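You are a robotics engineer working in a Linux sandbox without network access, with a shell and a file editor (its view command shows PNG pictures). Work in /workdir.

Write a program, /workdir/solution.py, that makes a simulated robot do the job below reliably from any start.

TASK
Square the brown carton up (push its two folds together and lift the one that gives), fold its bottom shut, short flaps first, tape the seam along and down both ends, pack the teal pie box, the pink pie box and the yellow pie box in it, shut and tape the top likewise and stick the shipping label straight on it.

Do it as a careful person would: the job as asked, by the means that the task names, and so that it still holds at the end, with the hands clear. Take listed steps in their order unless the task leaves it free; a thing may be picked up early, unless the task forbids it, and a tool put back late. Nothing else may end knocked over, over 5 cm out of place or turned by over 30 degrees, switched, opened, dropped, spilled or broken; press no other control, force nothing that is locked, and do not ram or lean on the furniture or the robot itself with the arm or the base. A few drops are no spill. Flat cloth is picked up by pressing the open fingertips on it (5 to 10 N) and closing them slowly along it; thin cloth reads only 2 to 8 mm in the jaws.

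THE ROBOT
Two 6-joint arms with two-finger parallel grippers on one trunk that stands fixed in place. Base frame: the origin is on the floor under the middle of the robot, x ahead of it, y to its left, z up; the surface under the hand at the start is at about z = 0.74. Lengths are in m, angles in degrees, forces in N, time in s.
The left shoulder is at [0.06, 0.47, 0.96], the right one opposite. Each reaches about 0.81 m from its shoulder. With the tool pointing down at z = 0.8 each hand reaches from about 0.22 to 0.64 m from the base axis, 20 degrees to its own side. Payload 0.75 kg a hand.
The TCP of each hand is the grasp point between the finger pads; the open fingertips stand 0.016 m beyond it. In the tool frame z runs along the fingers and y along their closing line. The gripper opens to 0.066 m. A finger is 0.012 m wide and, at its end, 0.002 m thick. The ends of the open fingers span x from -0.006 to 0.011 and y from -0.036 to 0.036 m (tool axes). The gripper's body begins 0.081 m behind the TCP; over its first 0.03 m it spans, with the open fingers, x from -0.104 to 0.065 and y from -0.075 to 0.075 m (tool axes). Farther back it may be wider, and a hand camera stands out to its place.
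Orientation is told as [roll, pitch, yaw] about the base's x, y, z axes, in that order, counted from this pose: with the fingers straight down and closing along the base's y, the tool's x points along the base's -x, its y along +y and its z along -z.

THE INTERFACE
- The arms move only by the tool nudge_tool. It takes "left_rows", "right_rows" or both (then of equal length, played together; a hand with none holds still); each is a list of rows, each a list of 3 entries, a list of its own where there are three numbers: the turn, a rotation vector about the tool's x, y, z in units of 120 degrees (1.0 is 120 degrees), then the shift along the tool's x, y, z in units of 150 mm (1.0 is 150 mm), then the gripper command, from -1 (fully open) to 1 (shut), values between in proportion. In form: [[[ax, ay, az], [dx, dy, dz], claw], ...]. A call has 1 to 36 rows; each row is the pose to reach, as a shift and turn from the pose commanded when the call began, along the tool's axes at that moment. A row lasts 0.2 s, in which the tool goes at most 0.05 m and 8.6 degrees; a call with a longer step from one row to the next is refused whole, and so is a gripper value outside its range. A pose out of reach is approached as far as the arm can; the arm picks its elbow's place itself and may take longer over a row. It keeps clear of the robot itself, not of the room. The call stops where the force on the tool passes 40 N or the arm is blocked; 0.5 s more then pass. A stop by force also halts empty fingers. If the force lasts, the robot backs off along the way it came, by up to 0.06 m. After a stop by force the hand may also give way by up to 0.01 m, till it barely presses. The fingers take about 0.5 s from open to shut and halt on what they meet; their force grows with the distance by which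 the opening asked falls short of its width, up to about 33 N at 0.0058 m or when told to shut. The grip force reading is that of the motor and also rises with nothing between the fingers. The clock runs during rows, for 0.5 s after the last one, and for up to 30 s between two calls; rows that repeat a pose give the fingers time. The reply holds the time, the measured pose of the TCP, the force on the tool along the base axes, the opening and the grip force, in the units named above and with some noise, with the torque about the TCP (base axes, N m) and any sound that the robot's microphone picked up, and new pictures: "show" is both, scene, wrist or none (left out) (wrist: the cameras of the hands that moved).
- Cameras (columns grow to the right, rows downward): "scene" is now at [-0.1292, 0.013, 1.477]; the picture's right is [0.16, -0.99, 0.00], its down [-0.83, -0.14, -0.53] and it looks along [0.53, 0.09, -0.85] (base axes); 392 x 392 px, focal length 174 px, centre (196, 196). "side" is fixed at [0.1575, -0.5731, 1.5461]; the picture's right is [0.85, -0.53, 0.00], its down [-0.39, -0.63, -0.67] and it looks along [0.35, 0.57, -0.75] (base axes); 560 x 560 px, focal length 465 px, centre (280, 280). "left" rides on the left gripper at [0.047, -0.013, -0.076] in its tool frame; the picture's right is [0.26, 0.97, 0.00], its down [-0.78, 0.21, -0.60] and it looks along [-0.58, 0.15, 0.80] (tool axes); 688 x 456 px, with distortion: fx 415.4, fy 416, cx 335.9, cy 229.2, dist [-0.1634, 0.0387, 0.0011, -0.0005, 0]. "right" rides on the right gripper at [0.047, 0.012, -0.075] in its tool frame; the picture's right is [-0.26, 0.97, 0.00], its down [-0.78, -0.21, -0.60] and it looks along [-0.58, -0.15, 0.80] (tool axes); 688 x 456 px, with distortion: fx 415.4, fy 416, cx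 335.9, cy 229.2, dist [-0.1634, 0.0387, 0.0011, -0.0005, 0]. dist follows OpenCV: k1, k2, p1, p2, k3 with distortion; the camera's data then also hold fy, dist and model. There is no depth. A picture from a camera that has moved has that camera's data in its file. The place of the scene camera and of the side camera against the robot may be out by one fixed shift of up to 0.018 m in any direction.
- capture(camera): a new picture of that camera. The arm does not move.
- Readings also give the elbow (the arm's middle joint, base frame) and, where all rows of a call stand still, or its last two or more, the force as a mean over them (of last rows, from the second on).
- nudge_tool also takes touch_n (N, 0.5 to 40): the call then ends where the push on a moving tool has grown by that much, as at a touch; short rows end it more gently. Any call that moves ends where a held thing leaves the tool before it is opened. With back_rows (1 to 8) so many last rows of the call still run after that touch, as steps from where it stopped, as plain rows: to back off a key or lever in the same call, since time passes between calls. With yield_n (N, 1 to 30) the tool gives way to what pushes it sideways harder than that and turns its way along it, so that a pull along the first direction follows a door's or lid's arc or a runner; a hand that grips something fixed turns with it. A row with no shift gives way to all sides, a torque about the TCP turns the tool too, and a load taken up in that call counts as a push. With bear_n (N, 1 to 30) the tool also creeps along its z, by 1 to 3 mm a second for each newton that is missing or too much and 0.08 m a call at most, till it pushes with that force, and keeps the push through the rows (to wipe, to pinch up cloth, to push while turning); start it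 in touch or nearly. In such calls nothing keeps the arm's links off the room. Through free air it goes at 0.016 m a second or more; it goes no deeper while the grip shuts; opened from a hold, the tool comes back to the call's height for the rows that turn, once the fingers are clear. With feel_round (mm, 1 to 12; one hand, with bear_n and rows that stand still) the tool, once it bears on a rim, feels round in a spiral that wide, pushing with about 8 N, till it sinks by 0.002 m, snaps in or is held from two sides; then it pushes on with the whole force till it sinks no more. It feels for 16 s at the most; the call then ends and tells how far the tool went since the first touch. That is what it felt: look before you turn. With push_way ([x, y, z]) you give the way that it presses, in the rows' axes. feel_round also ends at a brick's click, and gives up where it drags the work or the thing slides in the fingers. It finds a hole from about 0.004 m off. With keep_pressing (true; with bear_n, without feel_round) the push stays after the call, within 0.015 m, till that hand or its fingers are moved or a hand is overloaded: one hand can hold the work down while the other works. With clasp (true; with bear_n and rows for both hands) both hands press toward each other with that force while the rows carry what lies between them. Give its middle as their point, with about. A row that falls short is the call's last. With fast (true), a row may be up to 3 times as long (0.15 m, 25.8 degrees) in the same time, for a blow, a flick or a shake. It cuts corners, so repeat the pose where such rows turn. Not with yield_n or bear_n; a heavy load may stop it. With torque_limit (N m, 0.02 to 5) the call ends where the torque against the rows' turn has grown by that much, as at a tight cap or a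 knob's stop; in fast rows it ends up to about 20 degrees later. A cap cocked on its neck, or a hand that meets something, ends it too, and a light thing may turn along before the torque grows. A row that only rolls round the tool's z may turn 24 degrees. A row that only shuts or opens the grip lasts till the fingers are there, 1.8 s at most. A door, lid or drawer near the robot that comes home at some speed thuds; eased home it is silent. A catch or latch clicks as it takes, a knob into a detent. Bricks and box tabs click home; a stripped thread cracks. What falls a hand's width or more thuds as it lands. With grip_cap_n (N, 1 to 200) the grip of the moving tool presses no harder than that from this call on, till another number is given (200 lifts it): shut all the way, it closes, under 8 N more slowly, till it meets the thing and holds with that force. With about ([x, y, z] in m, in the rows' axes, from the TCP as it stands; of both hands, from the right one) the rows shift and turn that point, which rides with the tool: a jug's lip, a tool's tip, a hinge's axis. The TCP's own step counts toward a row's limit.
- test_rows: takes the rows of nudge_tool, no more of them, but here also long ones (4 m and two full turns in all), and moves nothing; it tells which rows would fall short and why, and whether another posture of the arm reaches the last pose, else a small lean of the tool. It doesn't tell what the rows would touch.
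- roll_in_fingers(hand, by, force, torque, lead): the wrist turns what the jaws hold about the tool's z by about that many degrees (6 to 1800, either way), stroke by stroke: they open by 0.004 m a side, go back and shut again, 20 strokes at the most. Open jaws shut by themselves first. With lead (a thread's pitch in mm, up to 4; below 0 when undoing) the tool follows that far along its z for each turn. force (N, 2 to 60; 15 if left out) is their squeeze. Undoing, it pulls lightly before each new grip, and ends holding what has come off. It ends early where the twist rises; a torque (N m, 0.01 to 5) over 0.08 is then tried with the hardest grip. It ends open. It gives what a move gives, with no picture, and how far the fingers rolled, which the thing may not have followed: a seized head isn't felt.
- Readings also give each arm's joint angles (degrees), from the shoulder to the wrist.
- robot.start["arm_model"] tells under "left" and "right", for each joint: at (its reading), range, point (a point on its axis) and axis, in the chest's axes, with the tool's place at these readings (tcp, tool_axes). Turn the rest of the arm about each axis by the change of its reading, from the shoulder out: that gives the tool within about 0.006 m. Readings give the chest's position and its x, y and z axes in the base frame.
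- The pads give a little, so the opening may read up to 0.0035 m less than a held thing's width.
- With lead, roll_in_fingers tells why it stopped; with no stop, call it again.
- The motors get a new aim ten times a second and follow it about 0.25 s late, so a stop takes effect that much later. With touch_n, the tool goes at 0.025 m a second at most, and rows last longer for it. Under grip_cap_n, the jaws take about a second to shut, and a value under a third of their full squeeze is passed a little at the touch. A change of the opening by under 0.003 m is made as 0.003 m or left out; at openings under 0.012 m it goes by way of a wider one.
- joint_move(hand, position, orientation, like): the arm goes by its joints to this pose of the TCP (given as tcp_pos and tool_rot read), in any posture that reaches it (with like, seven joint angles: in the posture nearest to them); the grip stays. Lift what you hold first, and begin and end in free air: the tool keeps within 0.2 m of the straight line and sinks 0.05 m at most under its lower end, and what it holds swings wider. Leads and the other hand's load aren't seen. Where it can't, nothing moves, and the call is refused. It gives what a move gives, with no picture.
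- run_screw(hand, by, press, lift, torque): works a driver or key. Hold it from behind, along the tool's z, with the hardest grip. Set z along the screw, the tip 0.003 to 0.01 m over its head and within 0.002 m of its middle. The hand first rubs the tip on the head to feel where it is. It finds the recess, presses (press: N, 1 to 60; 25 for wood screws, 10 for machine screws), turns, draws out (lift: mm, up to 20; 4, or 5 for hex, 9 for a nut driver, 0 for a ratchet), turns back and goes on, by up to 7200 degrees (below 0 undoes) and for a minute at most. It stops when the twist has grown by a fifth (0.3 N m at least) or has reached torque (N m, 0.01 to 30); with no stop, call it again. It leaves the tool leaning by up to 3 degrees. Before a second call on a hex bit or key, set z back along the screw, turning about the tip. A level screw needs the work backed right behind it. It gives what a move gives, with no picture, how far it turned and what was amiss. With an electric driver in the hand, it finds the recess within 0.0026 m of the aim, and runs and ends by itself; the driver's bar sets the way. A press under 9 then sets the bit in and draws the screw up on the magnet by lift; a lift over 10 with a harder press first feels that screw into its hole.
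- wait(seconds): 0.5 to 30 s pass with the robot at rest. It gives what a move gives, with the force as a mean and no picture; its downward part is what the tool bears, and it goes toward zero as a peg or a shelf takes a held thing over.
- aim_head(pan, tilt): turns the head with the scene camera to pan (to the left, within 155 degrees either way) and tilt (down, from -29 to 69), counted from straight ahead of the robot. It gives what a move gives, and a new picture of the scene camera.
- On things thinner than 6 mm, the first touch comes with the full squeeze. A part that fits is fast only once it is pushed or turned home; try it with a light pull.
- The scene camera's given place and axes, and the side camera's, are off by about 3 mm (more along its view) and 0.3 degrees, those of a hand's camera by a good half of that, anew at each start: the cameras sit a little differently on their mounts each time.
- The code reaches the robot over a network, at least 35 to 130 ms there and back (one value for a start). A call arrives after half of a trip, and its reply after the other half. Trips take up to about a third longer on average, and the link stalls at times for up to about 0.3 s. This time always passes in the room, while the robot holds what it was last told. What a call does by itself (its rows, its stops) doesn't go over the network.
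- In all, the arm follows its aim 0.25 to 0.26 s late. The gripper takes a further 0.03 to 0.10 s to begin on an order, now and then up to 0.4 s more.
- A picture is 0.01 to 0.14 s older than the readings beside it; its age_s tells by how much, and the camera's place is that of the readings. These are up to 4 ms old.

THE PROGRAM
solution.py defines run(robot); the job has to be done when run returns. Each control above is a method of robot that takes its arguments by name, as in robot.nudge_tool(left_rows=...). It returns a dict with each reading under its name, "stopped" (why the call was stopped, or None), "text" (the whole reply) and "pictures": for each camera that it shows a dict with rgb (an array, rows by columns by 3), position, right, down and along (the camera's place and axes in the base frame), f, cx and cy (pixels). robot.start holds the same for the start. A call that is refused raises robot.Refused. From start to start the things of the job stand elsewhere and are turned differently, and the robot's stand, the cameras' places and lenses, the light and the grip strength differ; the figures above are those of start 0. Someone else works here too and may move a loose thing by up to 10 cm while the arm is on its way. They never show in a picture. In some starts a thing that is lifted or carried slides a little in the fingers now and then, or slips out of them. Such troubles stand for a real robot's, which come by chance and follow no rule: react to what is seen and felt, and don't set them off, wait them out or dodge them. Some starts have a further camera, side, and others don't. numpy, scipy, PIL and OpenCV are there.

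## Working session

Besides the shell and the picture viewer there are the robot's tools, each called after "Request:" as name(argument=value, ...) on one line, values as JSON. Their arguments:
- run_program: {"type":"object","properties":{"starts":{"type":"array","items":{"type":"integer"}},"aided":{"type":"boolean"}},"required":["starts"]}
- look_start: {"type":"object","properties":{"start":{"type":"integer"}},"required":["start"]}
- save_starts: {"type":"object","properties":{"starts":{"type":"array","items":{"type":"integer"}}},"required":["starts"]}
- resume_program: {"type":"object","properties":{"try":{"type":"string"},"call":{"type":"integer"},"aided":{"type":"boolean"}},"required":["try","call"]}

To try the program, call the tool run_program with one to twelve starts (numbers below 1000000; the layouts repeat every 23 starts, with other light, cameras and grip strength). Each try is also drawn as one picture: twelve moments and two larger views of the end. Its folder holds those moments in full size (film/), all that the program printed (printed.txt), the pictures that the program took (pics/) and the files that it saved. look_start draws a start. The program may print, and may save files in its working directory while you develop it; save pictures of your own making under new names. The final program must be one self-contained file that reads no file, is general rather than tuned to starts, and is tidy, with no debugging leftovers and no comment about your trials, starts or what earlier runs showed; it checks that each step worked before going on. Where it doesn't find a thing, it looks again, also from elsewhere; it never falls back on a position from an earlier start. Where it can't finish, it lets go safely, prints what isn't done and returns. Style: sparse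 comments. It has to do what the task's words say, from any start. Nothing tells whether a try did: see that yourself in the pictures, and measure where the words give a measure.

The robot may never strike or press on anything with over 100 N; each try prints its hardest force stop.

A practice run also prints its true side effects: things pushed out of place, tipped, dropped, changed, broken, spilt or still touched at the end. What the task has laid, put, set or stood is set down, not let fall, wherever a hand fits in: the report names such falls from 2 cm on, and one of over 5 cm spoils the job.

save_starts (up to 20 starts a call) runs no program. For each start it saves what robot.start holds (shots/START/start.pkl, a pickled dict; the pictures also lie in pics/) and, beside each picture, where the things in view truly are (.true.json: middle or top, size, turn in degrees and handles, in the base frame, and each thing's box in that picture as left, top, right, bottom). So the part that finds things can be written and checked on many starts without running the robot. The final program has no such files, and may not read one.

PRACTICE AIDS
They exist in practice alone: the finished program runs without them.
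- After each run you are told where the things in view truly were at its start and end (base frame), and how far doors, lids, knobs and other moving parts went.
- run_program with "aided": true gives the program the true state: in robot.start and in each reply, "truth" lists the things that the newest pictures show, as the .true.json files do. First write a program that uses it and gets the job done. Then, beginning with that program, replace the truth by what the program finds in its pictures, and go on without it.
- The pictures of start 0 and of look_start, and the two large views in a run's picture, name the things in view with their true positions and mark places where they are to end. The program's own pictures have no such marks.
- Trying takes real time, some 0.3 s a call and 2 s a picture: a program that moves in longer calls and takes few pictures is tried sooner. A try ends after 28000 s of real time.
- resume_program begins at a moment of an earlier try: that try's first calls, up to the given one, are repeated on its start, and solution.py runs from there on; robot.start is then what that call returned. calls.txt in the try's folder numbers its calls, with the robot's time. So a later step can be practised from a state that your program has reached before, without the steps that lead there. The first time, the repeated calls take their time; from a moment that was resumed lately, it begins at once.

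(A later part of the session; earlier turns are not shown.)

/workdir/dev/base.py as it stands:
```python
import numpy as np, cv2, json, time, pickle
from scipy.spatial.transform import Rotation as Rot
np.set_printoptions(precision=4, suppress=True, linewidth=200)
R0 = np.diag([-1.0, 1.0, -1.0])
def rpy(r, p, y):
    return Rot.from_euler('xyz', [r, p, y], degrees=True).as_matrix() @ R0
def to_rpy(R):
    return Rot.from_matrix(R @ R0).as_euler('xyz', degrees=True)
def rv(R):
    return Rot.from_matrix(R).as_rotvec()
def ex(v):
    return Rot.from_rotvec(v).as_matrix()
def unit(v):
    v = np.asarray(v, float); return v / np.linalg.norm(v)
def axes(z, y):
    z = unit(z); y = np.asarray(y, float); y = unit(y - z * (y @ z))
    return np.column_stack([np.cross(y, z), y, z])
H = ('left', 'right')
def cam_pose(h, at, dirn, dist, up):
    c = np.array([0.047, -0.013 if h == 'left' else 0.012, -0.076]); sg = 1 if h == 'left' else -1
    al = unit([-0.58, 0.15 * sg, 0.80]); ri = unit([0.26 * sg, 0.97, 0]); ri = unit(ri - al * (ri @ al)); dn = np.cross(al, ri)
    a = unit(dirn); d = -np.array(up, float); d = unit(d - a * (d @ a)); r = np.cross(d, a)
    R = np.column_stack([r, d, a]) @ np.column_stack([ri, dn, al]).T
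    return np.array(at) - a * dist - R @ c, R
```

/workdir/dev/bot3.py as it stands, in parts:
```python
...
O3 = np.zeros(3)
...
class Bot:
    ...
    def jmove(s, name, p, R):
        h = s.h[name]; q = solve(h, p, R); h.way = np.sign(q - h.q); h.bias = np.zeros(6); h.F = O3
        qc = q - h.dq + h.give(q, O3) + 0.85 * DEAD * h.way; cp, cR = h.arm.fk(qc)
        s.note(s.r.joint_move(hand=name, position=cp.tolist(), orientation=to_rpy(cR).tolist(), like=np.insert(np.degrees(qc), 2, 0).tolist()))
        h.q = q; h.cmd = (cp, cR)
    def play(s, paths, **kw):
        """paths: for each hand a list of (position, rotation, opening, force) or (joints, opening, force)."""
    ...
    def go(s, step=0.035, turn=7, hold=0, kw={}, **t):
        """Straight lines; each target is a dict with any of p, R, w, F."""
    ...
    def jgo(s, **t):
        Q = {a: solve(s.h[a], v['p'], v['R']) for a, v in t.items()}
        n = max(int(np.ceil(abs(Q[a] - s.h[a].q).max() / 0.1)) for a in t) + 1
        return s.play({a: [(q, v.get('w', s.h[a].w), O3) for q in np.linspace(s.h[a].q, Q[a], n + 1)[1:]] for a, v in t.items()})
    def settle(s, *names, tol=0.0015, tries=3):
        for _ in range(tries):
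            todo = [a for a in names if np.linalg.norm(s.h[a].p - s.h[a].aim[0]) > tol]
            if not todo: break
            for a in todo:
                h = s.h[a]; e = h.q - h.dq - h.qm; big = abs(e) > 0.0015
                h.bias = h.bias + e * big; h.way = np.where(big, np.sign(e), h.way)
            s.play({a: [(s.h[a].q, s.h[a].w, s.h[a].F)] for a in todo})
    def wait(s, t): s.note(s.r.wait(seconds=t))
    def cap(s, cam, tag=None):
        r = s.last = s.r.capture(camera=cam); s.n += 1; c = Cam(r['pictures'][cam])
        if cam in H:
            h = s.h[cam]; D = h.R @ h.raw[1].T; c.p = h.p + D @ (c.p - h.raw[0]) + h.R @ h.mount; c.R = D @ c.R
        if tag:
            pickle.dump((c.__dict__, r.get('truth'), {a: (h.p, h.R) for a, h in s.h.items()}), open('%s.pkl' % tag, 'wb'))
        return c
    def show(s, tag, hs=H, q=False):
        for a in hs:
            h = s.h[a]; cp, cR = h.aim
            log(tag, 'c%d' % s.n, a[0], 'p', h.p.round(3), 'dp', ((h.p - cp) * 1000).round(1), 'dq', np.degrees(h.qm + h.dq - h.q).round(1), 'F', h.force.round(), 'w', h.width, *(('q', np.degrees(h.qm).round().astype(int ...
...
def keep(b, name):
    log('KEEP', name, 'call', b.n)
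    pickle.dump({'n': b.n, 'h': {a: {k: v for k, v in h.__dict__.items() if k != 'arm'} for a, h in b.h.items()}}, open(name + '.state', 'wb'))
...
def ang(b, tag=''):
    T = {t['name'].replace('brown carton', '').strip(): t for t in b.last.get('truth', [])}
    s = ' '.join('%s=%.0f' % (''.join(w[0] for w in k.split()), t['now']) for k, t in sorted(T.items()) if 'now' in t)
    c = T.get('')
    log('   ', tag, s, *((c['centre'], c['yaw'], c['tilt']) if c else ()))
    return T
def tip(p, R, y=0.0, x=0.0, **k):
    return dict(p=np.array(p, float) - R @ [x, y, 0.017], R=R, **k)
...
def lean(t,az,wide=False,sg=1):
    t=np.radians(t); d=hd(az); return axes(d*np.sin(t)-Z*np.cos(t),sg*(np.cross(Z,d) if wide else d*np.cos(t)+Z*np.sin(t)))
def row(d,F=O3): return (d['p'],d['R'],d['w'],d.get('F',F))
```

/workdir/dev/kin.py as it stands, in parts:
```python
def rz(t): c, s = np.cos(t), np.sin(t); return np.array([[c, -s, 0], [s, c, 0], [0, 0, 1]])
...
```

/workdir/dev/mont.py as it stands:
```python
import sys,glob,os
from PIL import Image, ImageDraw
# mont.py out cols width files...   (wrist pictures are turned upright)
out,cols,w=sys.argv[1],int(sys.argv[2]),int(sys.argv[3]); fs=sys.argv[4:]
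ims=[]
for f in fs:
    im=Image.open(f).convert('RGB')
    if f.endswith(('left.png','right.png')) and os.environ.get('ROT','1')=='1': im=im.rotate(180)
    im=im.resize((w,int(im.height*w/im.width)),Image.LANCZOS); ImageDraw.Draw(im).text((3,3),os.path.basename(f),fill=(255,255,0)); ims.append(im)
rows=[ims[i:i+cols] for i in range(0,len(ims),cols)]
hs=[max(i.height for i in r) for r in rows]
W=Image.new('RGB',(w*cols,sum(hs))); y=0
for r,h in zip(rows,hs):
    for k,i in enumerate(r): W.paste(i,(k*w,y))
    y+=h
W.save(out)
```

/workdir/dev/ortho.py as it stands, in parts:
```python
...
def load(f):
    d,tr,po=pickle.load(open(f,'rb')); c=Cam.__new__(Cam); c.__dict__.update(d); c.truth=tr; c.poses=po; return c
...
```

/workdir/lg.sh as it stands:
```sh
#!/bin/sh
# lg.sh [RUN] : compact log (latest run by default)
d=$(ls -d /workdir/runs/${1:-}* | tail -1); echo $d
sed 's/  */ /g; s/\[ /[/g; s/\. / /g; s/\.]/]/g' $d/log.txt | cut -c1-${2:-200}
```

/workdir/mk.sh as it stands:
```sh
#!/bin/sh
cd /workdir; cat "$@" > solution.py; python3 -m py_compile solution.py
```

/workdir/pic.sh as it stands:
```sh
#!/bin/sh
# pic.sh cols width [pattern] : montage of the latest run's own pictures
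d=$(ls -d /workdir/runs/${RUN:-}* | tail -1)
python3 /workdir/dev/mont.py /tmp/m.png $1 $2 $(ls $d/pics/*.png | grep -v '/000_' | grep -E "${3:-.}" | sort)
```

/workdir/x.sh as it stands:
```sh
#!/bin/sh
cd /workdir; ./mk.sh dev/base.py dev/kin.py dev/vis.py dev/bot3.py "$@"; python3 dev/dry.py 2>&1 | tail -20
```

View /tmp/m.png

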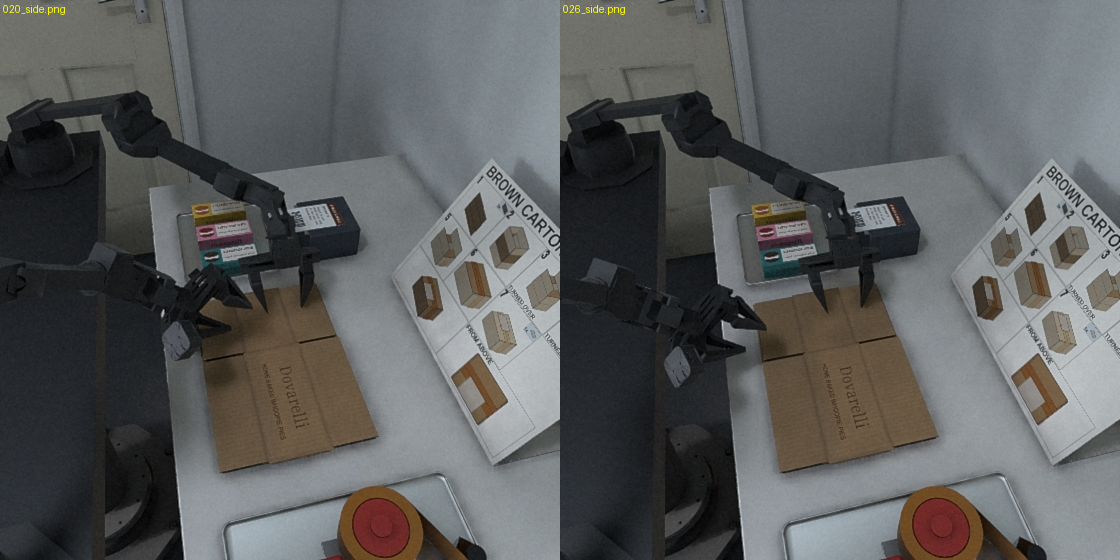

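```bash
cd /workdir
cat > dev/e12.py <<'E'
def run(robot):
    b = Bot(robot)
    RL=lean(44,-15,sg=-1); RR=lean(45,90,sg=1); w=0.06; X=0.39; Y=-0.095
    b.jmove('left',[0.33,-0.08,0.86],RL); b.jmove('right',[X,-0.33,0.86],RR); b.show('jm',q=True)
    b.go(left=tip([0.325,Y,0.765],RL,0,w=0.0), right=tip([X,-0.335,0.765],RR,-w/2,w=w),hold=2)
    b.go(left=tip([0.33,Y,0.748],RL), right=tip([X,-0.335,0.742],RR,-w/2),step=0.006); b.settle('left'); b.show('down')
    b.go(left=tip([0.342,Y,0.748],RL),step=0.003); b.go(left=tip([0.345,Y,0.744],RL),step=0.002); b.show('in',['left']); ang(b)
    b.go(left=dict(F=[0,0,-9]),hold=1); b.show('press',['left']); b.cap('left'); ang(b)
    b.go(right=tip([X,-0.312,0.742],RR,-w/2),step=0.004); b.show('under'); b.cap('right'); ang(b); keep(b,'hold')
    def P(a):
        r=np.interp(a,[0,30],[0.142,0.135]); a=np.radians(a)
        return tip([X,-0.17-r*np.cos(a)-0.0035*np.sin(a),0.7435+r*np.sin(a)-0.0035*np.cos(a)],RR,-w/2,w=w)
    a0=1
    for a in (10,20,35,50,70):
        b.play({'right':[row(P(t)) for t in np.linspace(a0,a,8)]}); b.show('a%d'%a); ang(b); a0=a
        if a in(20,70): b.cap('side'); ang(b)
        if a>10:
            a0=max(a-35,1); b.play({'right':[row(P(t)) for t in np.linspace(a,a0,8)]}); ang(b,'back to %d'%a0)
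    keep(b,'70')
E
./x.sh dev/e12.py
```

```text
(no output)
```

Request:
run_program(starts=[22], aided=true)

```text
start 22: the program ran to its end; ended at 36 s after 22 calls; force stops 0; side effects: order carton right bottom is still touched; order carton front bottom is still touched; picture: runs/018_start22/film.png
truly, at the start (base frame, m): brown carton middle [0.465, -0.065, 0.742], turned -90.0 degrees; pie box middle [0.43, 0.125, 0.762], turned 0.0 degrees; brown carton inside top [0.42, -0.065, 0.818], turned -90.0 degrees; pie box middle [0.43, 0.205, 0.762], turned 0.0 degrees; pie box middle [0.43, 0.285, 0.762], turned 0.0 degrees; shipping label middle [0.62, 0.16, 0.815], turned -90.0 degrees; order tray middle [0.43, 0.205, 0.745], turned -90.0 degrees; brown carton left bottom flap middle [0.38, -0.035, 0.748], turned to 0.0 degrees (shut 90.0, open 0.0); brown carton front bottom flap middle [0.376, -0.065, 0.742], turned to 0.0 degrees (shut 90.0, open 0.0); brown carton back bottom flap middle [0.376, -0.215, 0.751], turned to 0.0 degrees (shut 90.0, open 0.0); brown carton left wall middle [0.465, -0.035, 0.748], turned to 2.0 degrees (shut 90.0, open 0.0); brown carton right bottom flap middle [0.38, -0.245, 0.744], turned to -0.0 degrees (shut 90.0, open 0.0); brown carton back wall middle [0.465, -0.215, 0.751], turned to 178.0 degrees (shut 90.0, open 0.0); brown carton right wall middle [0.465, -0.245, 0.744], turned to 2.0 degrees (shut 90.0, open 0.0); label feeder middle [0.646, 0.16, 0.777], turned -90.0 degrees; brown carton left top flap middle [0.55, -0.035, 0.748], turned to 0.0 degrees (shut 90.0, open 0.0)
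truly, at the end (base frame, m): brown carton middle [0.467, -0.065, 0.742], turned -90.0 degrees; pie box middle [0.43, 0.125, 0.762], turned 0.0 degrees; brown carton inside top [0.422, -0.065, 0.819], turned -90.0 degrees; pie box middle [0.43, 0.205, 0.762], turned 0.0 degrees; pie box middle [0.43, 0.285, 0.762], turned 0.0 degrees; shipping label middle [0.62, 0.16, 0.815], turned -90.0 degrees; brown carton front bottom flap middle [0.378, -0.066, 0.742], turned to -0.0 degrees (shut 90.0, open 0.0); brown carton right bottom flap middle [0.383, -0.232, 0.786], turned to 2.1 degrees (shut 90.0, open 0.0); brown carton back bottom flap middle [0.379, -0.188, 0.832], turned to -0.1 degrees (shut 90.0, open 0.0); brown carton left bottom flap middle [0.381, -0.021, 0.788], turned to 0.1 degrees (shut 90.0, open 0.0); brown carton right wall middle [0.468, -0.233, 0.785], turned to 35.1 degrees (shut 90.0, open 0.0); brown carton back wall middle [0.468, -0.188, 0.832], turned to 144.9 degrees (shut 90.0, open 0.0); brown carton left wall middle [0.466, -0.02, 0.788], turned to 35.1 degrees (shut 90.0, open 0.0); brown carton right top flap middle [0.553, -0.232, 0.785], turned to -0.0 degrees (shut 90.0, open 0.0); brown carton back top flap middle [0.557, -0.187, 0.832], turned to 0.0 degrees (shut 90.0, open 0.0); brown carton front top flap middle [0.555, -0.064, 0.742], turned to 0.2 degrees (shut 90.0, open 0.0)
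truly, parts that move: brown carton left bottom flap turns from 90 (shut) to 0 (open) degrees: 0 at the start, 0 to 0.1 on the way, 0.1 at the end; brown carton front bottom flap turns from 90 (shut) to 0 (open) degrees: 0 at the start, -0.8 to 0 on the way, -0 at the end; brown carton back bottom flap turns from 90 (shut) to 0 (open) degrees: 0 at the start, -0.3 to 0.1 on the way, -0.1 at the end; brown carton left wall turns from 90 (shut) to 0 (open) degrees: 2 at the start, 2 to 47.9 on the way, 35.1 at the end; brown carton right bottom flap turns from 90 (shut) to 0 (open) degrees: -0 at the start, -0 to 3.2 on the way, 2.1 at the end; brown carton back wall turns from 90 (shut) to 0 (open) degrees: 178 at the start, 132.1 to 178 on the way, 144.9 at the end; brown carton right wall turns from 90 (shut) to 0 (open) degrees: 2 at the start, 2 to 47.9 on the way, 35.1 at the end; brown carton left top flap turns from 90 (shut) to 0 (open) degrees: 0 at the start, 0 to 0 on the way, 0 at the end
```

```bash
cd /workdir; ./lg.sh "" 400; ./pic.sh 2 560
```

```text
/workdir/runs/018_start22
jm c2 l p [0.33 -0.08 0.86] dp [-0.2 0.2 0 ] dq [0.1 0.1 -0.2 0 -0.3 0 ] F [0 6 1] w 0.0661 q [76 46 68 131 -55 -5]
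jm c2 r p [0.389 -0.33 0.86 ] dp [-0.7 -0.2 0.1] dq [0 -0.2 0.2 -0.1 -0.1 0.2] F [7 -0 -4] w 0.0661 q [-1 15 125 59 57 -38]
down c5 l p [0.319 -0.091 0.76 ] dp [0.2 0.5 -0.5] dq [-0 0.2 -0.5 0.6 -0.5 -0.9] F [-2 13 4] w 0.0
down c5 r p [0.391 -0.326 0.775] dp [1.1 -0.3 0.1] dq [-0 0 -0.1 -0 -0 0.5] F [-5 -1 4] w 0.06
in c7 l p [0.332 -0.094 0.757] dp [-1.3 -2 1.1] dq [0.2 0.2 -0.7 0.5 -0.5 -0.6] F [-4 12 5] w 0.0
 bbf=0 bw=178 fbf=-0 lbf=0 lw=2 rbf=-0 rtf=-0 rw=2 [0.465, -0.066, 0.742] -90.0 0
press c8 l p [0.333 -0.095 0.757] dp [-0.9 -3 0.4] dq [0.1 0.3 -0.6 0.2 0.1 0 ] F [-3 9 21] w 0.0
 bbf=0 bw=178 fbf=-0 lbf=0 lw=2 rbf=-0 rtf=-0 rw=2 [0.466, -0.066, 0.742] -90.0 0
under c10 l p [0.333 -0.095 0.757] dp [-0.9 -2.9 0.4] dq [0.1 0.2 -0.6 0.2 0.1 -0.1] F [-3 9 20] w 0.0
under c10 r p [0.391 -0.306 0.774] dp [1.4 -2.7 -1.3] dq [-0.4 0.2 -0.1 -0.1 -0.2 -0 ] F [-6 -3 4] w 0.0603
 bbf=0 btf=0 bw=178 fbf=-0 lbf=0 lw=2 rbf=-0 rtf=-0 rw=2 [0.466, -0.066, 0.742] -90.0 0
KEEP hold call 11
a10 c12 l p [0.333 -0.095 0.757] dp [-0.9 -2.9 0.4] dq [0.1 0.2 -0.6 0.2 0.1 -0.1] F [-2 10 20] w 0.0
a10 c12 r p [0.389 -0.303 0.796] dp [-0.5 -4.5 -1.7] dq [-0.7 0.1 0.2 -0.5 -0 0.3] F [6 -2 -6] w 0.0603
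 bbf=-0 btf=0 bw=170 fbf=-0 lbf=0 lw=10 rbf=1 rtf=-0 rw=10 [0.466, -0.066, 0.742] -90.0 0
a20 c13 l p [0.333 -0.095 0.757] dp [-0.8 -2.9 0.4] dq [0.1 0.2 -0.6 0.2 0.1 -0.1] F [-3 9 21] w 0.0
a20 c13 r p [0.389 -0.298 0.817] dp [-0.9 -6.7 -3.3] dq [-1 0.3 0.4 -0.4 -0 0.1] F [2 -4 -7] w 0.0606
 bbf=-0 btf=0 bw=161 fbf=-0 lbf=0 lw=19 rbf=1 rtf=-0 rw=19 [0.466, -0.066, 0.742] -90.0 0
 bbf=-0 btf=0 bw=161 fbf=-0 lbf=0 lw=19 rbf=1 rtf=-0 rw=19 [0.466, -0.066, 0.742] -90.0 0
 back to 1 bbf=-0 btf=0 bw=176 fbf=-0 lbf=0 lw=4 rbf=1 rtf=-0 rw=4 [0.466, -0.066, 0.742] -90.0 0
a35 c16 l p [0.333 -0.095 0.757] dp [-0.8 -2.9 0.5] dq [0.1 0.2 -0.6 0.2 0.1 -0.1] F [-3 9 21] w 0.0
a35 c16 r p [0.391 -0.278 0.851] dp [1.1 -4.2 -0.3] dq [-0.7 0.1 -0.1 -0.4 0.3 0.2] F [1 -2 -7] w 0.0603
 bbf=-0 btf=0 bw=146 fbf=-0 ftf=0 lbf=0 lw=34 rbf=2 rtf=-0 rw=34 [0.466, -0.066, 0.742] -90.0 0
 back to 1 bbf=-0 btf=0 bw=170 fbf=-0 lbf=0 lw=10 rbf=1 rtf=-0 rw=10 [0.466, -0.066, 0.742] -90.0 0
a50 c18 l p [0.333 -0.095 0.757] dp [-0.8 -2.9 0.5] dq [0.1 0.3 -0.7 0.2 -0 -0.2] F [-2 8 22] w 0.0
a50 c18 r p [0.39 -0.255 0.876] dp [-0.5 -4.7 -1.8] dq [-0.6 0 0.3 -0.5 0.2 0.2] F [1 -2 -8] w 0.0603
 bbf=-0 btf=0 bw=132 fbf=-0 ftf=0 lbf=0 lw=48 rbf=3 rtf=-0 rw=48 [0.466, -0.066, 0.742] -90.0 0
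 back to 15 bbf=-0 btf=0 bw=163 fbf=-0 lbf=0 lw=17 rbf=1 rtf=-0 rw=17 [0.466, -0.066, 0.742] -90.0 0
a70 c20 l p [0.339 -0.093 0.761] dp [5.9 -1.3 5 ] dq [-0.4 0 -0.8 -0.3 -0.3 2 ] F [-3 7 25] w 0.0
a70 c20 r p [0.405 -0.244 0.886] dp [14.5 -33.7 -16.3] dq [-4.6 1.1 0.9 -2 -1.1 -1.5] F [4 -15 -17] w 0.0626
 bbf=0 btf=0 bw=132 fbf=-1 ftf=0 lbf=0 lw=48 rbf=3 rtf=-0 rw=48 [0.471, -0.059, 0.745] -87.0 2
 bbf=0 btf=0 bw=132 fbf=-1 ftf=0 lbf=0 lw=48 rbf=3 rtf=-0 rw=48 [0.471, -0.059, 0.745] -87.0 2
 back to 35 bbf=-0 btf=0 bw=145 fbf=-0 ftf=0 lbf=0 lw=35 rbf=2 rtf=-0 rw=35 [0.467, -0.065, 0.742] -90.0 0
KEEP 70 call 22
```

View /tmp/m.png

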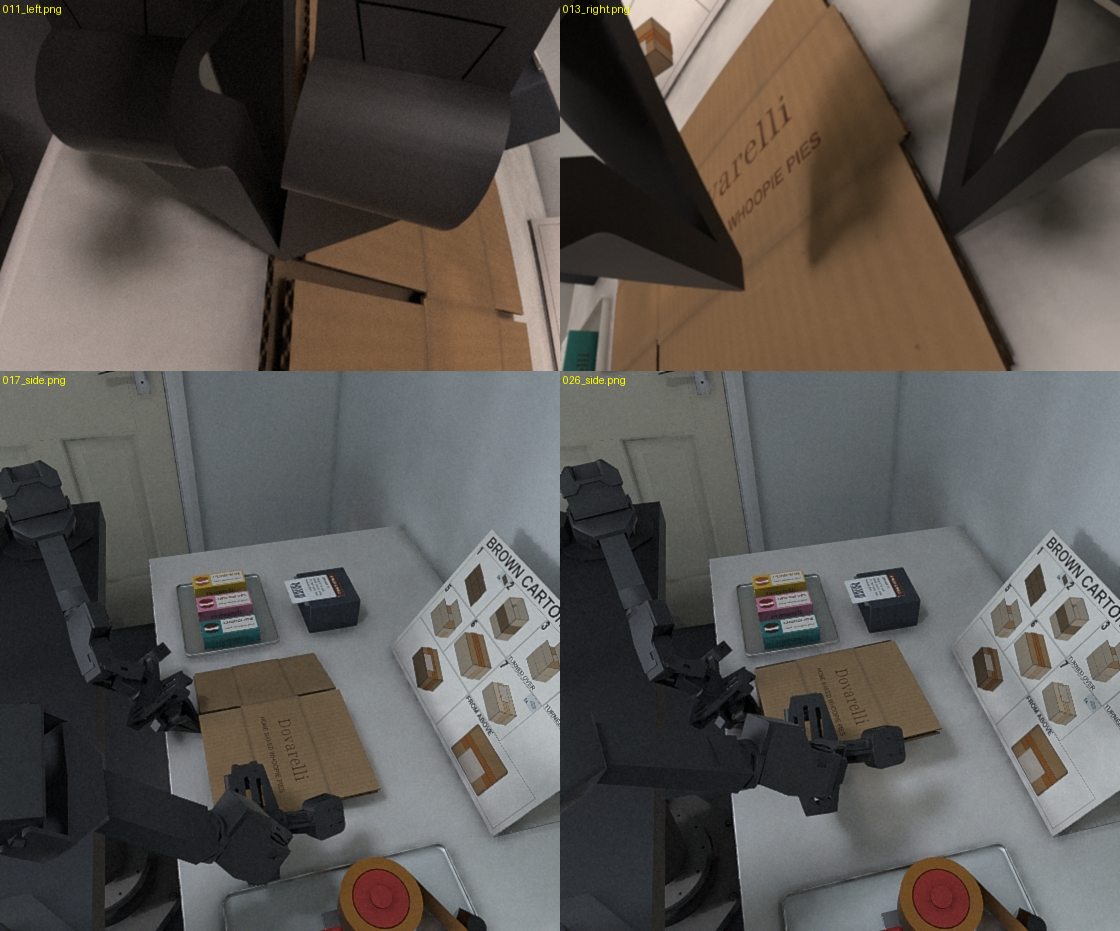

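```bash
cd /workdir
cat > dev/e13.py <<'E'
def run(robot):
    b = Bot(robot)
    RL=lean(48,-3,sg=-1); RR=lean(45,90,sg=1); w=0.06; X=0.40; Y=-0.09
    b.jmove('left',[0.33,-0.08,0.86],RL); b.jmove('right',[X,-0.33,0.86],RR); b.show('jm',q=True)
    b.go(left=tip([0.325,Y,0.765],RL,0,w=0.0), right=tip([X,-0.335,0.765],RR,-w/2,w=w),hold=2)
    b.go(left=tip([0.33,Y,0.748],RL), right=tip([X,-0.335,0.742],RR,-w/2),step=0.006); b.settle('left')
    b.go(left=tip([0.342,Y,0.748],RL),step=0.003); b.go(left=tip([0.345,Y,0.744],RL),step=0.002)
    b.go(left=dict(F=[0,0,-9]),hold=1); b.show('press',['left'])
    b.go(right=tip([X,-0.312,0.742],RR,-w/2),step=0.004)
    def P(a):
        r=np.interp(a,[0,30],[0.142,0.132]); a=np.radians(a)
        return tip([X,-0.17-r*np.cos(a)-0.0035*np.sin(a),0.7435+r*np.sin(a)-0.0035*np.cos(a)],RR,-w/2,w=w)
    def mv(a,c,n=None):
        b.play({'right':[row(P(t)) for t in np.linspace(a,c,n or int(abs(a-c)/5)+1)]}); return ang(b,'%d'%c).get('right wall',{'now':0})['now']
    a0=1
    for a in (60,90,110,130):
        mv(a0,a); b.show('a%d'%a)
        if a in(90,130): b.cap('side')
        if a==90: keep(b,'90'); b.wait(5)
        for k in range(6):
            a0=a-18; now=mv(a,a0); a=a0
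            if now>a0+6: break
        b.wait(5); ang(b,'after 5s')
    b.cap('side'); keep(b,'end')
E
./x.sh dev/e13.py
```

```text
(no output)
```

Request:
run_program(starts=[22], aided=true)

```text
start 22: the program ran to its end; ended at 80 s after 36 calls; force stops 0; side effects: order carton front bottom is still touched; picture: runs/019_start22/film.png
truly, at the start (base frame, m): brown carton middle [0.465, -0.065, 0.742], turned -90.0 degrees; pie box middle [0.43, 0.125, 0.762], turned 0.0 degrees; brown carton inside top [0.42, -0.065, 0.818], turned -90.0 degrees; pie box middle [0.43, 0.205, 0.762], turned 0.0 degrees; pie box middle [0.43, 0.285, 0.762], turned 0.0 degrees; shipping label middle [0.62, 0.16, 0.815], turned -90.0 degrees; order tray middle [0.43, 0.205, 0.745], turned -90.0 degrees; brown carton left bottom flap middle [0.38, -0.035, 0.748], turned to 0.0 degrees (shut 90.0, open 0.0); brown carton front bottom flap middle [0.376, -0.065, 0.742], turned to 0.0 degrees (shut 90.0, open 0.0); brown carton back bottom flap middle [0.376, -0.215, 0.751], turned to 0.0 degrees (shut 90.0, open 0.0); brown carton left wall middle [0.465, -0.035, 0.748], turned to 2.0 degrees (shut 90.0, open 0.0); brown carton right bottom flap middle [0.38, -0.245, 0.744], turned to -0.0 degrees (shut 90.0, open 0.0); brown carton back wall middle [0.465, -0.215, 0.751], turned to 178.0 degrees (shut 90.0, open 0.0); brown carton right wall middle [0.465, -0.245, 0.744], turned to 2.0 degrees (shut 90.0, open 0.0); label feeder middle [0.646, 0.16, 0.777], turned -90.0 degrees; brown carton left top flap middle [0.55, -0.035, 0.748], turned to 0.0 degrees (shut 90.0, open 0.0)
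truly, at the end (base frame, m): brown carton middle [0.466, -0.066, 0.742], turned -90.0 degrees; pie box middle [0.43, 0.125, 0.762], turned 0.0 degrees; pie box middle [0.43, 0.205, 0.762], turned 0.0 degrees; pie box middle [0.43, 0.285, 0.762], turned 0.0 degrees; shipping label middle [0.62, 0.16, 0.815], turned -90.0 degrees; brown carton front bottom flap middle [0.377, -0.065, 0.742], turned to -0.0 degrees (shut 90.0, open 0.0); brown carton right bottom flap middle [0.381, -0.201, 0.812], turned to 1.1 degrees (shut 90.0, open 0.0); brown carton right wall middle [0.466, -0.202, 0.812], turned to 66.7 degrees (shut 90.0, open 0.0); brown carton back bottom flap middle [0.377, -0.125, 0.883], turned to 0.0 degrees (shut 90.0, open 0.0); brown carton back wall middle [0.466, -0.125, 0.883], turned to 113.3 degrees (shut 90.0, open 0.0); brown carton left bottom flap middle [0.381, 0.012, 0.813], turned to 0.0 degrees (shut 90.0, open 0.0); brown carton right top flap middle [0.551, -0.202, 0.812], turned to -0.0 degrees (shut 90.0, open 0.0); brown carton left wall middle [0.466, 0.012, 0.813], turned to 66.7 degrees (shut 90.0, open 0.0); brown carton back top flap middle [0.555, -0.125, 0.883], turned to 0.0 degrees (shut 90.0, open 0.0); brown carton front top flap middle [0.555, -0.066, 0.742], turned to -0.0 degrees (shut 90.0, open 0.0); brown carton left top flap middle [0.551, 0.011, 0.813], turned to 0.0 degrees (shut 90.0, open 0.0)
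truly, parts that move: brown carton left bottom flap turns from 90 (shut) to 0 (open) degrees: 0 at the start, 0 to 0 on the way, 0 at the end; brown carton front bottom flap turns from 90 (shut) to 0 (open) degrees: 0 at the start, -0.1 to 0 on the way, -0 at the end; brown carton back bottom flap turns from 90 (shut) to 0 (open) degrees: 0 at the start, 0 to 0 on the way, 0 at the end; brown carton left wall turns from 90 (shut) to 0 (open) degrees: 2 at the start, 2 to 128 on the way, 66.7 at the end; brown carton right bottom flap turns from 90 (shut) to 0 (open) degrees: -0 at the start, -0 to 1.4 on the way, 1.1 at the end; brown carton back wall turns from 90 (shut) to 0 (open) degrees: 178 at the start, 52 to 178 on the way, 113.3 at the end; brown carton right wall turns from 90 (shut) to 0 (open) degrees: 2 at the start, 2 to 128 on the way, 66.7 at the end; brown carton left top flap turns from 90 (shut) to 0 (open) degrees: 0 at the start, 0 to 0 on the way, 0 at the end
```

```bash
cd /workdir; ./lg.sh "" 400 | sed -E 's/ (bbf|btf|bw|fbf|ftf|lbf|ltf|rtf|lw)=[-0-9]+//g'; ./pic.sh 3 480
```

```text
/workdir/runs/019_start22
jm c2 l p [0.329 -0.079 0.857] dp [-0.8 0.8 -3.2] dq [0 0.3 -0.1 0.4 -0.2 0 ] F [-1 10 -0] w 0.0661 q [78 53 58 129 -67 4]
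jm c2 r p [0.399 -0.33 0.86 ] dp [-0.7 0 -0.4] dq [0.1 -0.2 0.2 -0 -0.3 0.3] F [7 -0 -4] w 0.0661 q [-1 17 123 58 57 -37]
press c8 l p [0.332 -0.091 0.756] dp [-0 -2.2 0.6] dq [0.1 0.3 -0.7 -0.1 -0.1 -0.2] F [-4 13 21] w 0.0
 60 rbf=1 rw=57 [0.466, -0.065, 0.742] -90.0 0
a60 c10 l p [0.332 -0.091 0.756] dp [0.1 -2.1 0.6] dq [0.1 0.3 -0.7 -0.1 -0.1 -0.2] F [-4 10 21] w 0.0
a60 c10 r p [0.402 -0.236 0.888] dp [1.6 -5.7 -1.3] dq [-0.8 0 0.2 -0.4 0.1 -0.1] F [-1 -2 -6] w 0.0603
 42 rbf=1 rw=42 [0.466, -0.065, 0.742] -90.0 0
 24 rbf=1 rw=26 [0.466, -0.065, 0.742] -90.0 0
 6 rbf=1 rw=19 [0.466, -0.065, 0.742] -90.0 0
 after 5s rbf=1 rw=19 [0.466, -0.065, 0.742] -90.0 0
 90 rbf=1 rw=88 [0.466, -0.065, 0.742] -90.0 0
a90 c15 l p [0.332 -0.091 0.756] dp [0.1 -2.2 0.6] dq [0.1 0.3 -0.7 -0.1 -0.1 -0.2] F [-4 10 21] w 0.0
a90 c15 r p [0.402 -0.168 0.907] dp [2 -3.3 -1.4] dq [-0.4 0 0.2 -0.2 -0.2 -0.2] F [-7 -5 2] w 0.06
KEEP 90 call 16
 72 rbf=1 rw=71 [0.466, -0.065, 0.742] -90.0 0
 54 rbf=1 rw=54 [0.466, -0.065, 0.742] -90.0 0
 36 rbf=1 rw=39 [0.466, -0.065, 0.742] -90.0 0
 18 rbf=1 rw=32 [0.466, -0.065, 0.742] -90.0 0
 after 5s rbf=1 rw=31 [0.466, -0.065, 0.742] -90.0 0
 110 rbf=1 rw=108 [0.466, -0.065, 0.742] -90.0 0
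a110 c23 l p [0.333 -0.092 0.756] dp [0.2 -2.3 0.6] dq [0.1 0.4 -0.8 -0.1 -0.1 -0.3] F [-3 9 20] w 0.0
a110 c23 r p [0.402 -0.122 0.903] dp [2.2 -2.7 1.2] dq [-0.4 -0.2 -0 -0.2 0.2 0.4] F [-7 -6 1] w 0.06
 92 rbf=1 rw=90 [0.466, -0.065, 0.742] -90.0 0
 74 rbf=1 rw=73 [0.466, -0.066, 0.742] -90.0 0
 56 rbf=1 rw=56 [0.466, -0.066, 0.742] -90.0 0
 38 rbf=1 rw=48 [0.466, -0.066, 0.742] -90.0 0
 after 5s rbf=1 rw=48 [0.466, -0.066, 0.742] -90.0 0
 130 rbf=1 rw=128 [0.466, -0.066, 0.742] -90.0 0
a130 c29 l p [0.333 -0.092 0.756] dp [0.2 -2.3 0.6] dq [0.1 0.4 -0.8 -0.1 -0.1 -0.3] F [-4 9 20] w 0.0
a130 c29 r p [0.404 -0.081 0.882] dp [3.6 -2.1 1.7] dq [-0.4 -0.2 -0.2 -0.6 -0 0.8] F [-5 -6 2] w 0.06
 112 rbf=1 rw=111 [0.466, -0.066, 0.742] -90.0 0
 94 rbf=1 rw=93 [0.466, -0.066, 0.742] -90.0 0
 76 rbf=1 rw=76 [0.466, -0.066, 0.742] -90.0 0
 58 rbf=1 rw=67 [0.466, -0.066, 0.742] -90.0 0
 after 5s rbf=1 rw=67 [0.466, -0.066, 0.742] -90.0 0
KEEP end call 36
```

View /tmp/m.png

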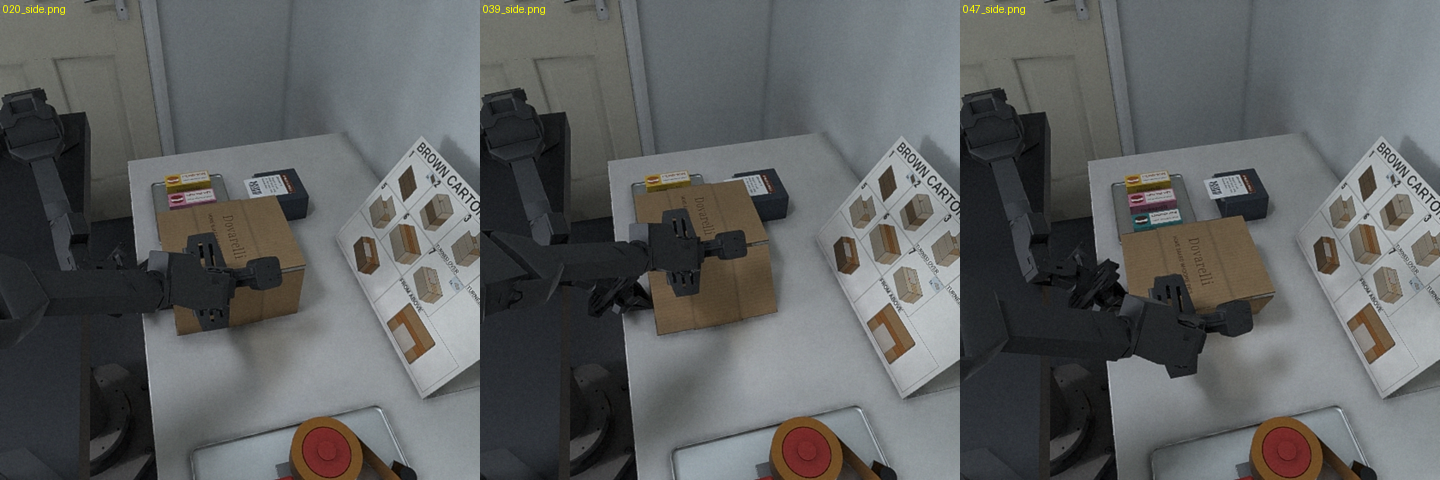

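```bash
cd /workdir
python3 - <<'E'
import json,glob,numpy as np
for s in range(23):
    T={}
    for f in glob.glob(f'shots/{s}/pics/*.true.json'):
        for t in json.load(open(f))['things']:
            T[(t['name'],tuple(t.get('centre',[0])))]=t
    def g(n): return [t for (k,c),t in T.items() if k==n]
    def f(n): return ' '.join('(%.2f %.2f %4.0f)'%(*t['centre'][:2],t['yaw']) for t in g(n)) or '-'
    print(s,'C',f('brown carton'),'tray',f('order tray'),'pies',f('pie box'),'feed',f('label feeder'),'gt',f('tool tray'),'gun',f('red tape gun'),'lf',f('leaflet'))
E
```

```text
0 C (0.45 -0.08 -101) tray (0.44 0.21  -83) pies (0.45 0.14    7) (0.44 0.21    7) (0.43 0.29    7) feed (0.65 0.20 -119) gt - gun - lf -
1 C (0.46 -0.15  -88) tray (0.42 0.20 -106) pies (0.40 0.12  -16) (0.42 0.20  -16) (0.45 0.28  -16) feed - gt - gun - lf -
2 C (0.52 -0.12  -90) tray (0.45 0.22   -2) pies (0.53 0.22   88) (0.45 0.22   88) (0.37 0.23   88) feed (0.70 0.11  -90) gt - gun - lf -
3 C (0.48 -0.09  -95) tray (0.43 0.21 -102) pies (0.41 0.13  -12) (0.43 0.21  -12) (0.44 0.28  -12) feed - gt - gun - lf -
4 C (0.46 -0.07  -87) tray (0.45 0.18   85) pies (0.45 0.27  175) (0.45 0.18  175) (0.44 0.11  175) feed - gt - gun - lf -
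5 C (0.47 -0.10 -105) tray (0.44 0.28  -89) pies (0.44 0.20    1) (0.44 0.28    1) (0.43 0.36    1) feed (0.68 0.14  -79) gt - gun - lf -
6 C (0.45 -0.12  -81) tray - pies (0.38 0.23  -95) (0.46 0.22  -95) (0.54 0.21  -95) feed - gt - gun - lf -
7 C (0.44 -0.06  -82) tray (0.41 0.21  -94) pies (0.41 0.13   -4) (0.41 0.21   -4) (0.42 0.29   -4) feed - gt - gun - lf -
8 C (0.36 -0.08  -91) tray (0.40 0.23 -111) pies (0.37 0.15  -21) (0.40 0.23  -21) (0.42 0.30  -21) feed - gt - gun - lf -
9 C (0.43 -0.10 -103) tray (0.45 0.19  -92) pies (0.45 0.11   -2) (0.45 0.19   -2) (0.45 0.27   -2) feed (0.69 0.15 -119) gt - gun - lf -
10 C (0.37 -0.12  -76) tray (0.40 0.22 -116) pies (0.36 0.15  -26) (0.40 0.22  -26) (0.43 0.29  -26) feed - gt - gun - lf -
11 C (0.40 -0.13  -64) tray (0.41 0.20 -108) pies (0.39 0.12  -18) (0.41 0.20  -18) (0.44 0.27  -18) feed (0.64 0.12  -92) gt - gun - lf -
12 C (0.48 -0.13 -100) tray (0.46 0.15    3) pies (0.54 0.16   93) (0.46 0.15   93) (0.38 0.15   93) feed - gt - gun - lf -
13 C (0.45 -0.07  -96) tray (0.47 0.20  -93) pies (0.46 0.12   -3) (0.47 0.20   -3) (0.47 0.28   -3) feed - gt - gun - lf -
14 C (0.42 -0.09 -118) tray (0.41 0.20   13) pies (0.49 0.22  103) (0.41 0.20  103) (0.33 0.19  103) feed - gt - gun - lf -
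15 C (0.39 -0.13  -44) tray (0.38 0.21    3) pies (0.45 0.22   93) (0.38 0.21   93) (0.29 0.21   93) feed (0.58 0.17  -90) gt - gun - lf -
16 C (0.48 -0.13  -89) tray (0.39 0.17  169) pies (0.31 0.19 -101) (0.39 0.17 -101) (0.47 0.16 -101) feed (0.63 0.10 -108) gt - gun - lf -
17 C (0.45 -0.10  -94) tray (0.43 0.25   -7) pies (0.51 0.24   83) (0.43 0.25   83) (0.35 0.26   83) feed - gt - gun - lf -
18 C (0.47 -0.08  -68) tray (0.42 0.20  -76) pies (0.44 0.12   14) (0.42 0.20   14) (0.40 0.28   14) feed (0.69 0.12  -85) gt - gun - lf -
19 C (0.50 -0.13 -120) tray (0.45 0.18  -93) pies (0.45 0.10   -3) (0.45 0.18   -3) (0.46 0.26   -3) feed - gt - gun - lf -
20 C (0.49 -0.08 -112) tray (0.43 0.20  -90) pies (0.43 0.12    0) (0.43 0.20    0) (0.43 0.28    0) feed - gt - gun - lf -
21 C (0.47 -0.07  -90) tray (0.43 0.20  -90) pies (0.43 0.12    0) (0.43 0.20    0) (0.43 0.28    0) feed (0.65 0.16  -90) gt - gun - lf -
22 C (0.47 -0.07  -90) tray (0.43 0.20  -90) pies (0.43 0.12    0) (0.43 0.20    0) (0.43 0.28    0) feed (0.65 0.16  -90) gt - gun - lf -
```

```bash
cd /workdir; cat > dev/e14.py <<'E'
def front(b):
    for t in b.last.get('truth',[]):
        if t['name']=='brown carton': return np.array(t['centre']),t['yaw']
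    return np.array([0.425,-0.105,0.742]),-90
def run(robot):
    b = Bot(robot)
    RL=lean(35,-60,True); RR=lean(10,30,True,-1)
    b.jmove('left',[0.465,0.0,0.86],RL); b.jmove('right',[0.465,-0.26,0.86],RR); b.show('jm',q=True)
    b.go(left=tip([0.465,0.01,0.76],RL), right=tip([0.465,-0.23,0.765],RR))
    b.go(left=dict(by=[0,0,-0.011],F=[0,0,-2]), right=dict(by=[0,0,-0.012],F=[0,0,-2]),step=0.005); b.show('down')
    b.go(left=dict(by=[-0.04,-0.04,0]), right=dict(by=[-0.04,-0.04,0]),step=0.008); b.show('drag'); ang(b)
    b.go(left=dict(by=[0,0,0.08],F=O3), right=dict(by=[0,0,0.08],F=O3)); b.cap('side'); ang(b)
    c,yaw=front(b); A=rz(np.radians(yaw+90))
    def W(x,y,z): return np.r_[c[:2],0]+A@[x-0.465,y+0.065,z]
    RL=A@lean(48,-10,sg=-1); RR=A@lean(45,90,sg=1); w=0.06; X=0.41; Y=-0.07
    b.jgo(left=tip(W(0.325,Y,0.82),RL,w=0), right=tip(W(X,-0.335,0.82),RR,-w/2,w=w))
    b.go(left=tip(W(0.325,Y,0.765),RL), right=tip(W(X,-0.335,0.765),RR,-w/2))
    b.go(left=tip(W(0.33,Y,0.748),RL), right=tip(W(X,-0.335,0.742),RR,-w/2),step=0.006); b.settle('left')
    b.go(left=tip(W(0.342,Y,0.748),RL),step=0.003); b.go(left=tip(W(0.345,Y,0.744),RL),step=0.002)
    b.go(left=dict(F=[0,0,-9]),hold=1); b.show('press',['left'],q=True)
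    b.go(right=tip(W(X,-0.312,0.742),RR,-w/2),step=0.004)
    def P(a):
        r=np.interp(a,[0,30],[0.142,0.132]); a=np.radians(a)
        return tip(W(X,-0.17-r*np.cos(a)-0.0035*np.sin(a),0.7435+r*np.sin(a)-0.0035*np.cos(a)),RR,-w/2,w=w)
    def mv(a,c,n=None):
        b.play({'right':[row(P(t)) for t in np.linspace(a,c,n or int(abs(a-c)/5)+1)]}); return ang(b,'%d'%c)
    mv(1,90); mv(90,153); b.show('153'); b.cap('side'); ang(b); mv(153,100); mv(100,80); b.wait(3); ang(b)
    b.go(right=dict(by=[0,-0.06,0.05]),left=dict(F=O3,by=[-0.005,0,0.005])); b.go(left=dict(by=[-0.02,0.02,0.06])); b.cap('side'); ang(b); keep(b,'sq')
E
./x.sh dev/e14.py
```

```text
UNREACH right [0.465, -0.26, 0.86] [   0.   10. -150.] -0.0313726316465921
UNREACH right [ 0.464 -0.25   0.834] [   0.   10. -150.] -0.055 [ 28.  25. 101.   0.  44. 178.]
UNREACH right [ 0.463 -0.241  0.808] [   0.   10. -150.] -0.078 [ 30.  29. 100.   0.  41. 179.]
UNREACH right [ 0.462 -0.231  0.782] [   0.   10. -150.] -0.102 [ 31.  33. 100.  -0.  38. 181.]
UNREACH right [ 0.462 -0.231  0.778] [   0.   10. -150.] -0.102 [ 31.  33. 100.  -0.  37. 181.]
UNREACH right [ 0.462 -0.231  0.774] [   0.   10. -150.] -0.102 [ 31.  34. 100.  -0.  36. 181.]
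UNREACH right [ 0.462 -0.231  0.77 ] [   0.   10. -150.] -0.102 [ 31.  34. 100.  -0.  36. 181.]
UNREACH right [ 0.457 -0.236  0.77 ] [   0.   10. -150.] -0.097 [ 30.  33. 102.  -0.  35. 181.]
UNREACH right [ 0.452 -0.241  0.77 ] [   0.   10. -150.] -0.092 [ 30.  32. 104.  -0.  34. 180.]
UNREACH right [ 0.447 -0.246  0.77 ] [   0.   10. -150.] -0.087 [ 30.  31. 105.   0.  33. 180.]
UNREACH right [ 0.442 -0.251  0.77 ] [   0.   10. -150.] -0.081 [ 30.  31. 107.   0.  32. 180.]
UNREACH right [ 0.437 -0.256  0.77 ] [   0.   10. -150.] -0.075 [ 29.  30. 109.   0.  31. 179.]
UNREACH right [ 0.432 -0.261  0.77 ] [   0.   10. -150.] -0.069 [ 29.  29. 111.   0.  31. 179.]
UNREACH right [ 0.427 -0.266  0.77 ] [   0.   10. -150.] -0.062 [ 29.  28. 112.   0.  30. 179.]
UNREACH right [ 0.422 -0.271  0.77 ] [   0.   10. -150.] -0.055 [ 29.  27. 114.   1.  29. 178.]
UNREACH right [ 0.422 -0.271  0.796] [   0.   10. -150.] -0.057 [ 29.  23. 114.   0.  33. 178.]
UNREACH right [ 0.422 -0.271  0.823] [   0.   10. -150.] -0.058 [ 29.  20. 113.   0.  38. 178.]
UNREACH right [ 0.422 -0.271  0.85 ] [   0.   10. -150.] -0.058 [ 29.  16. 112.   0.  42. 178.]
```

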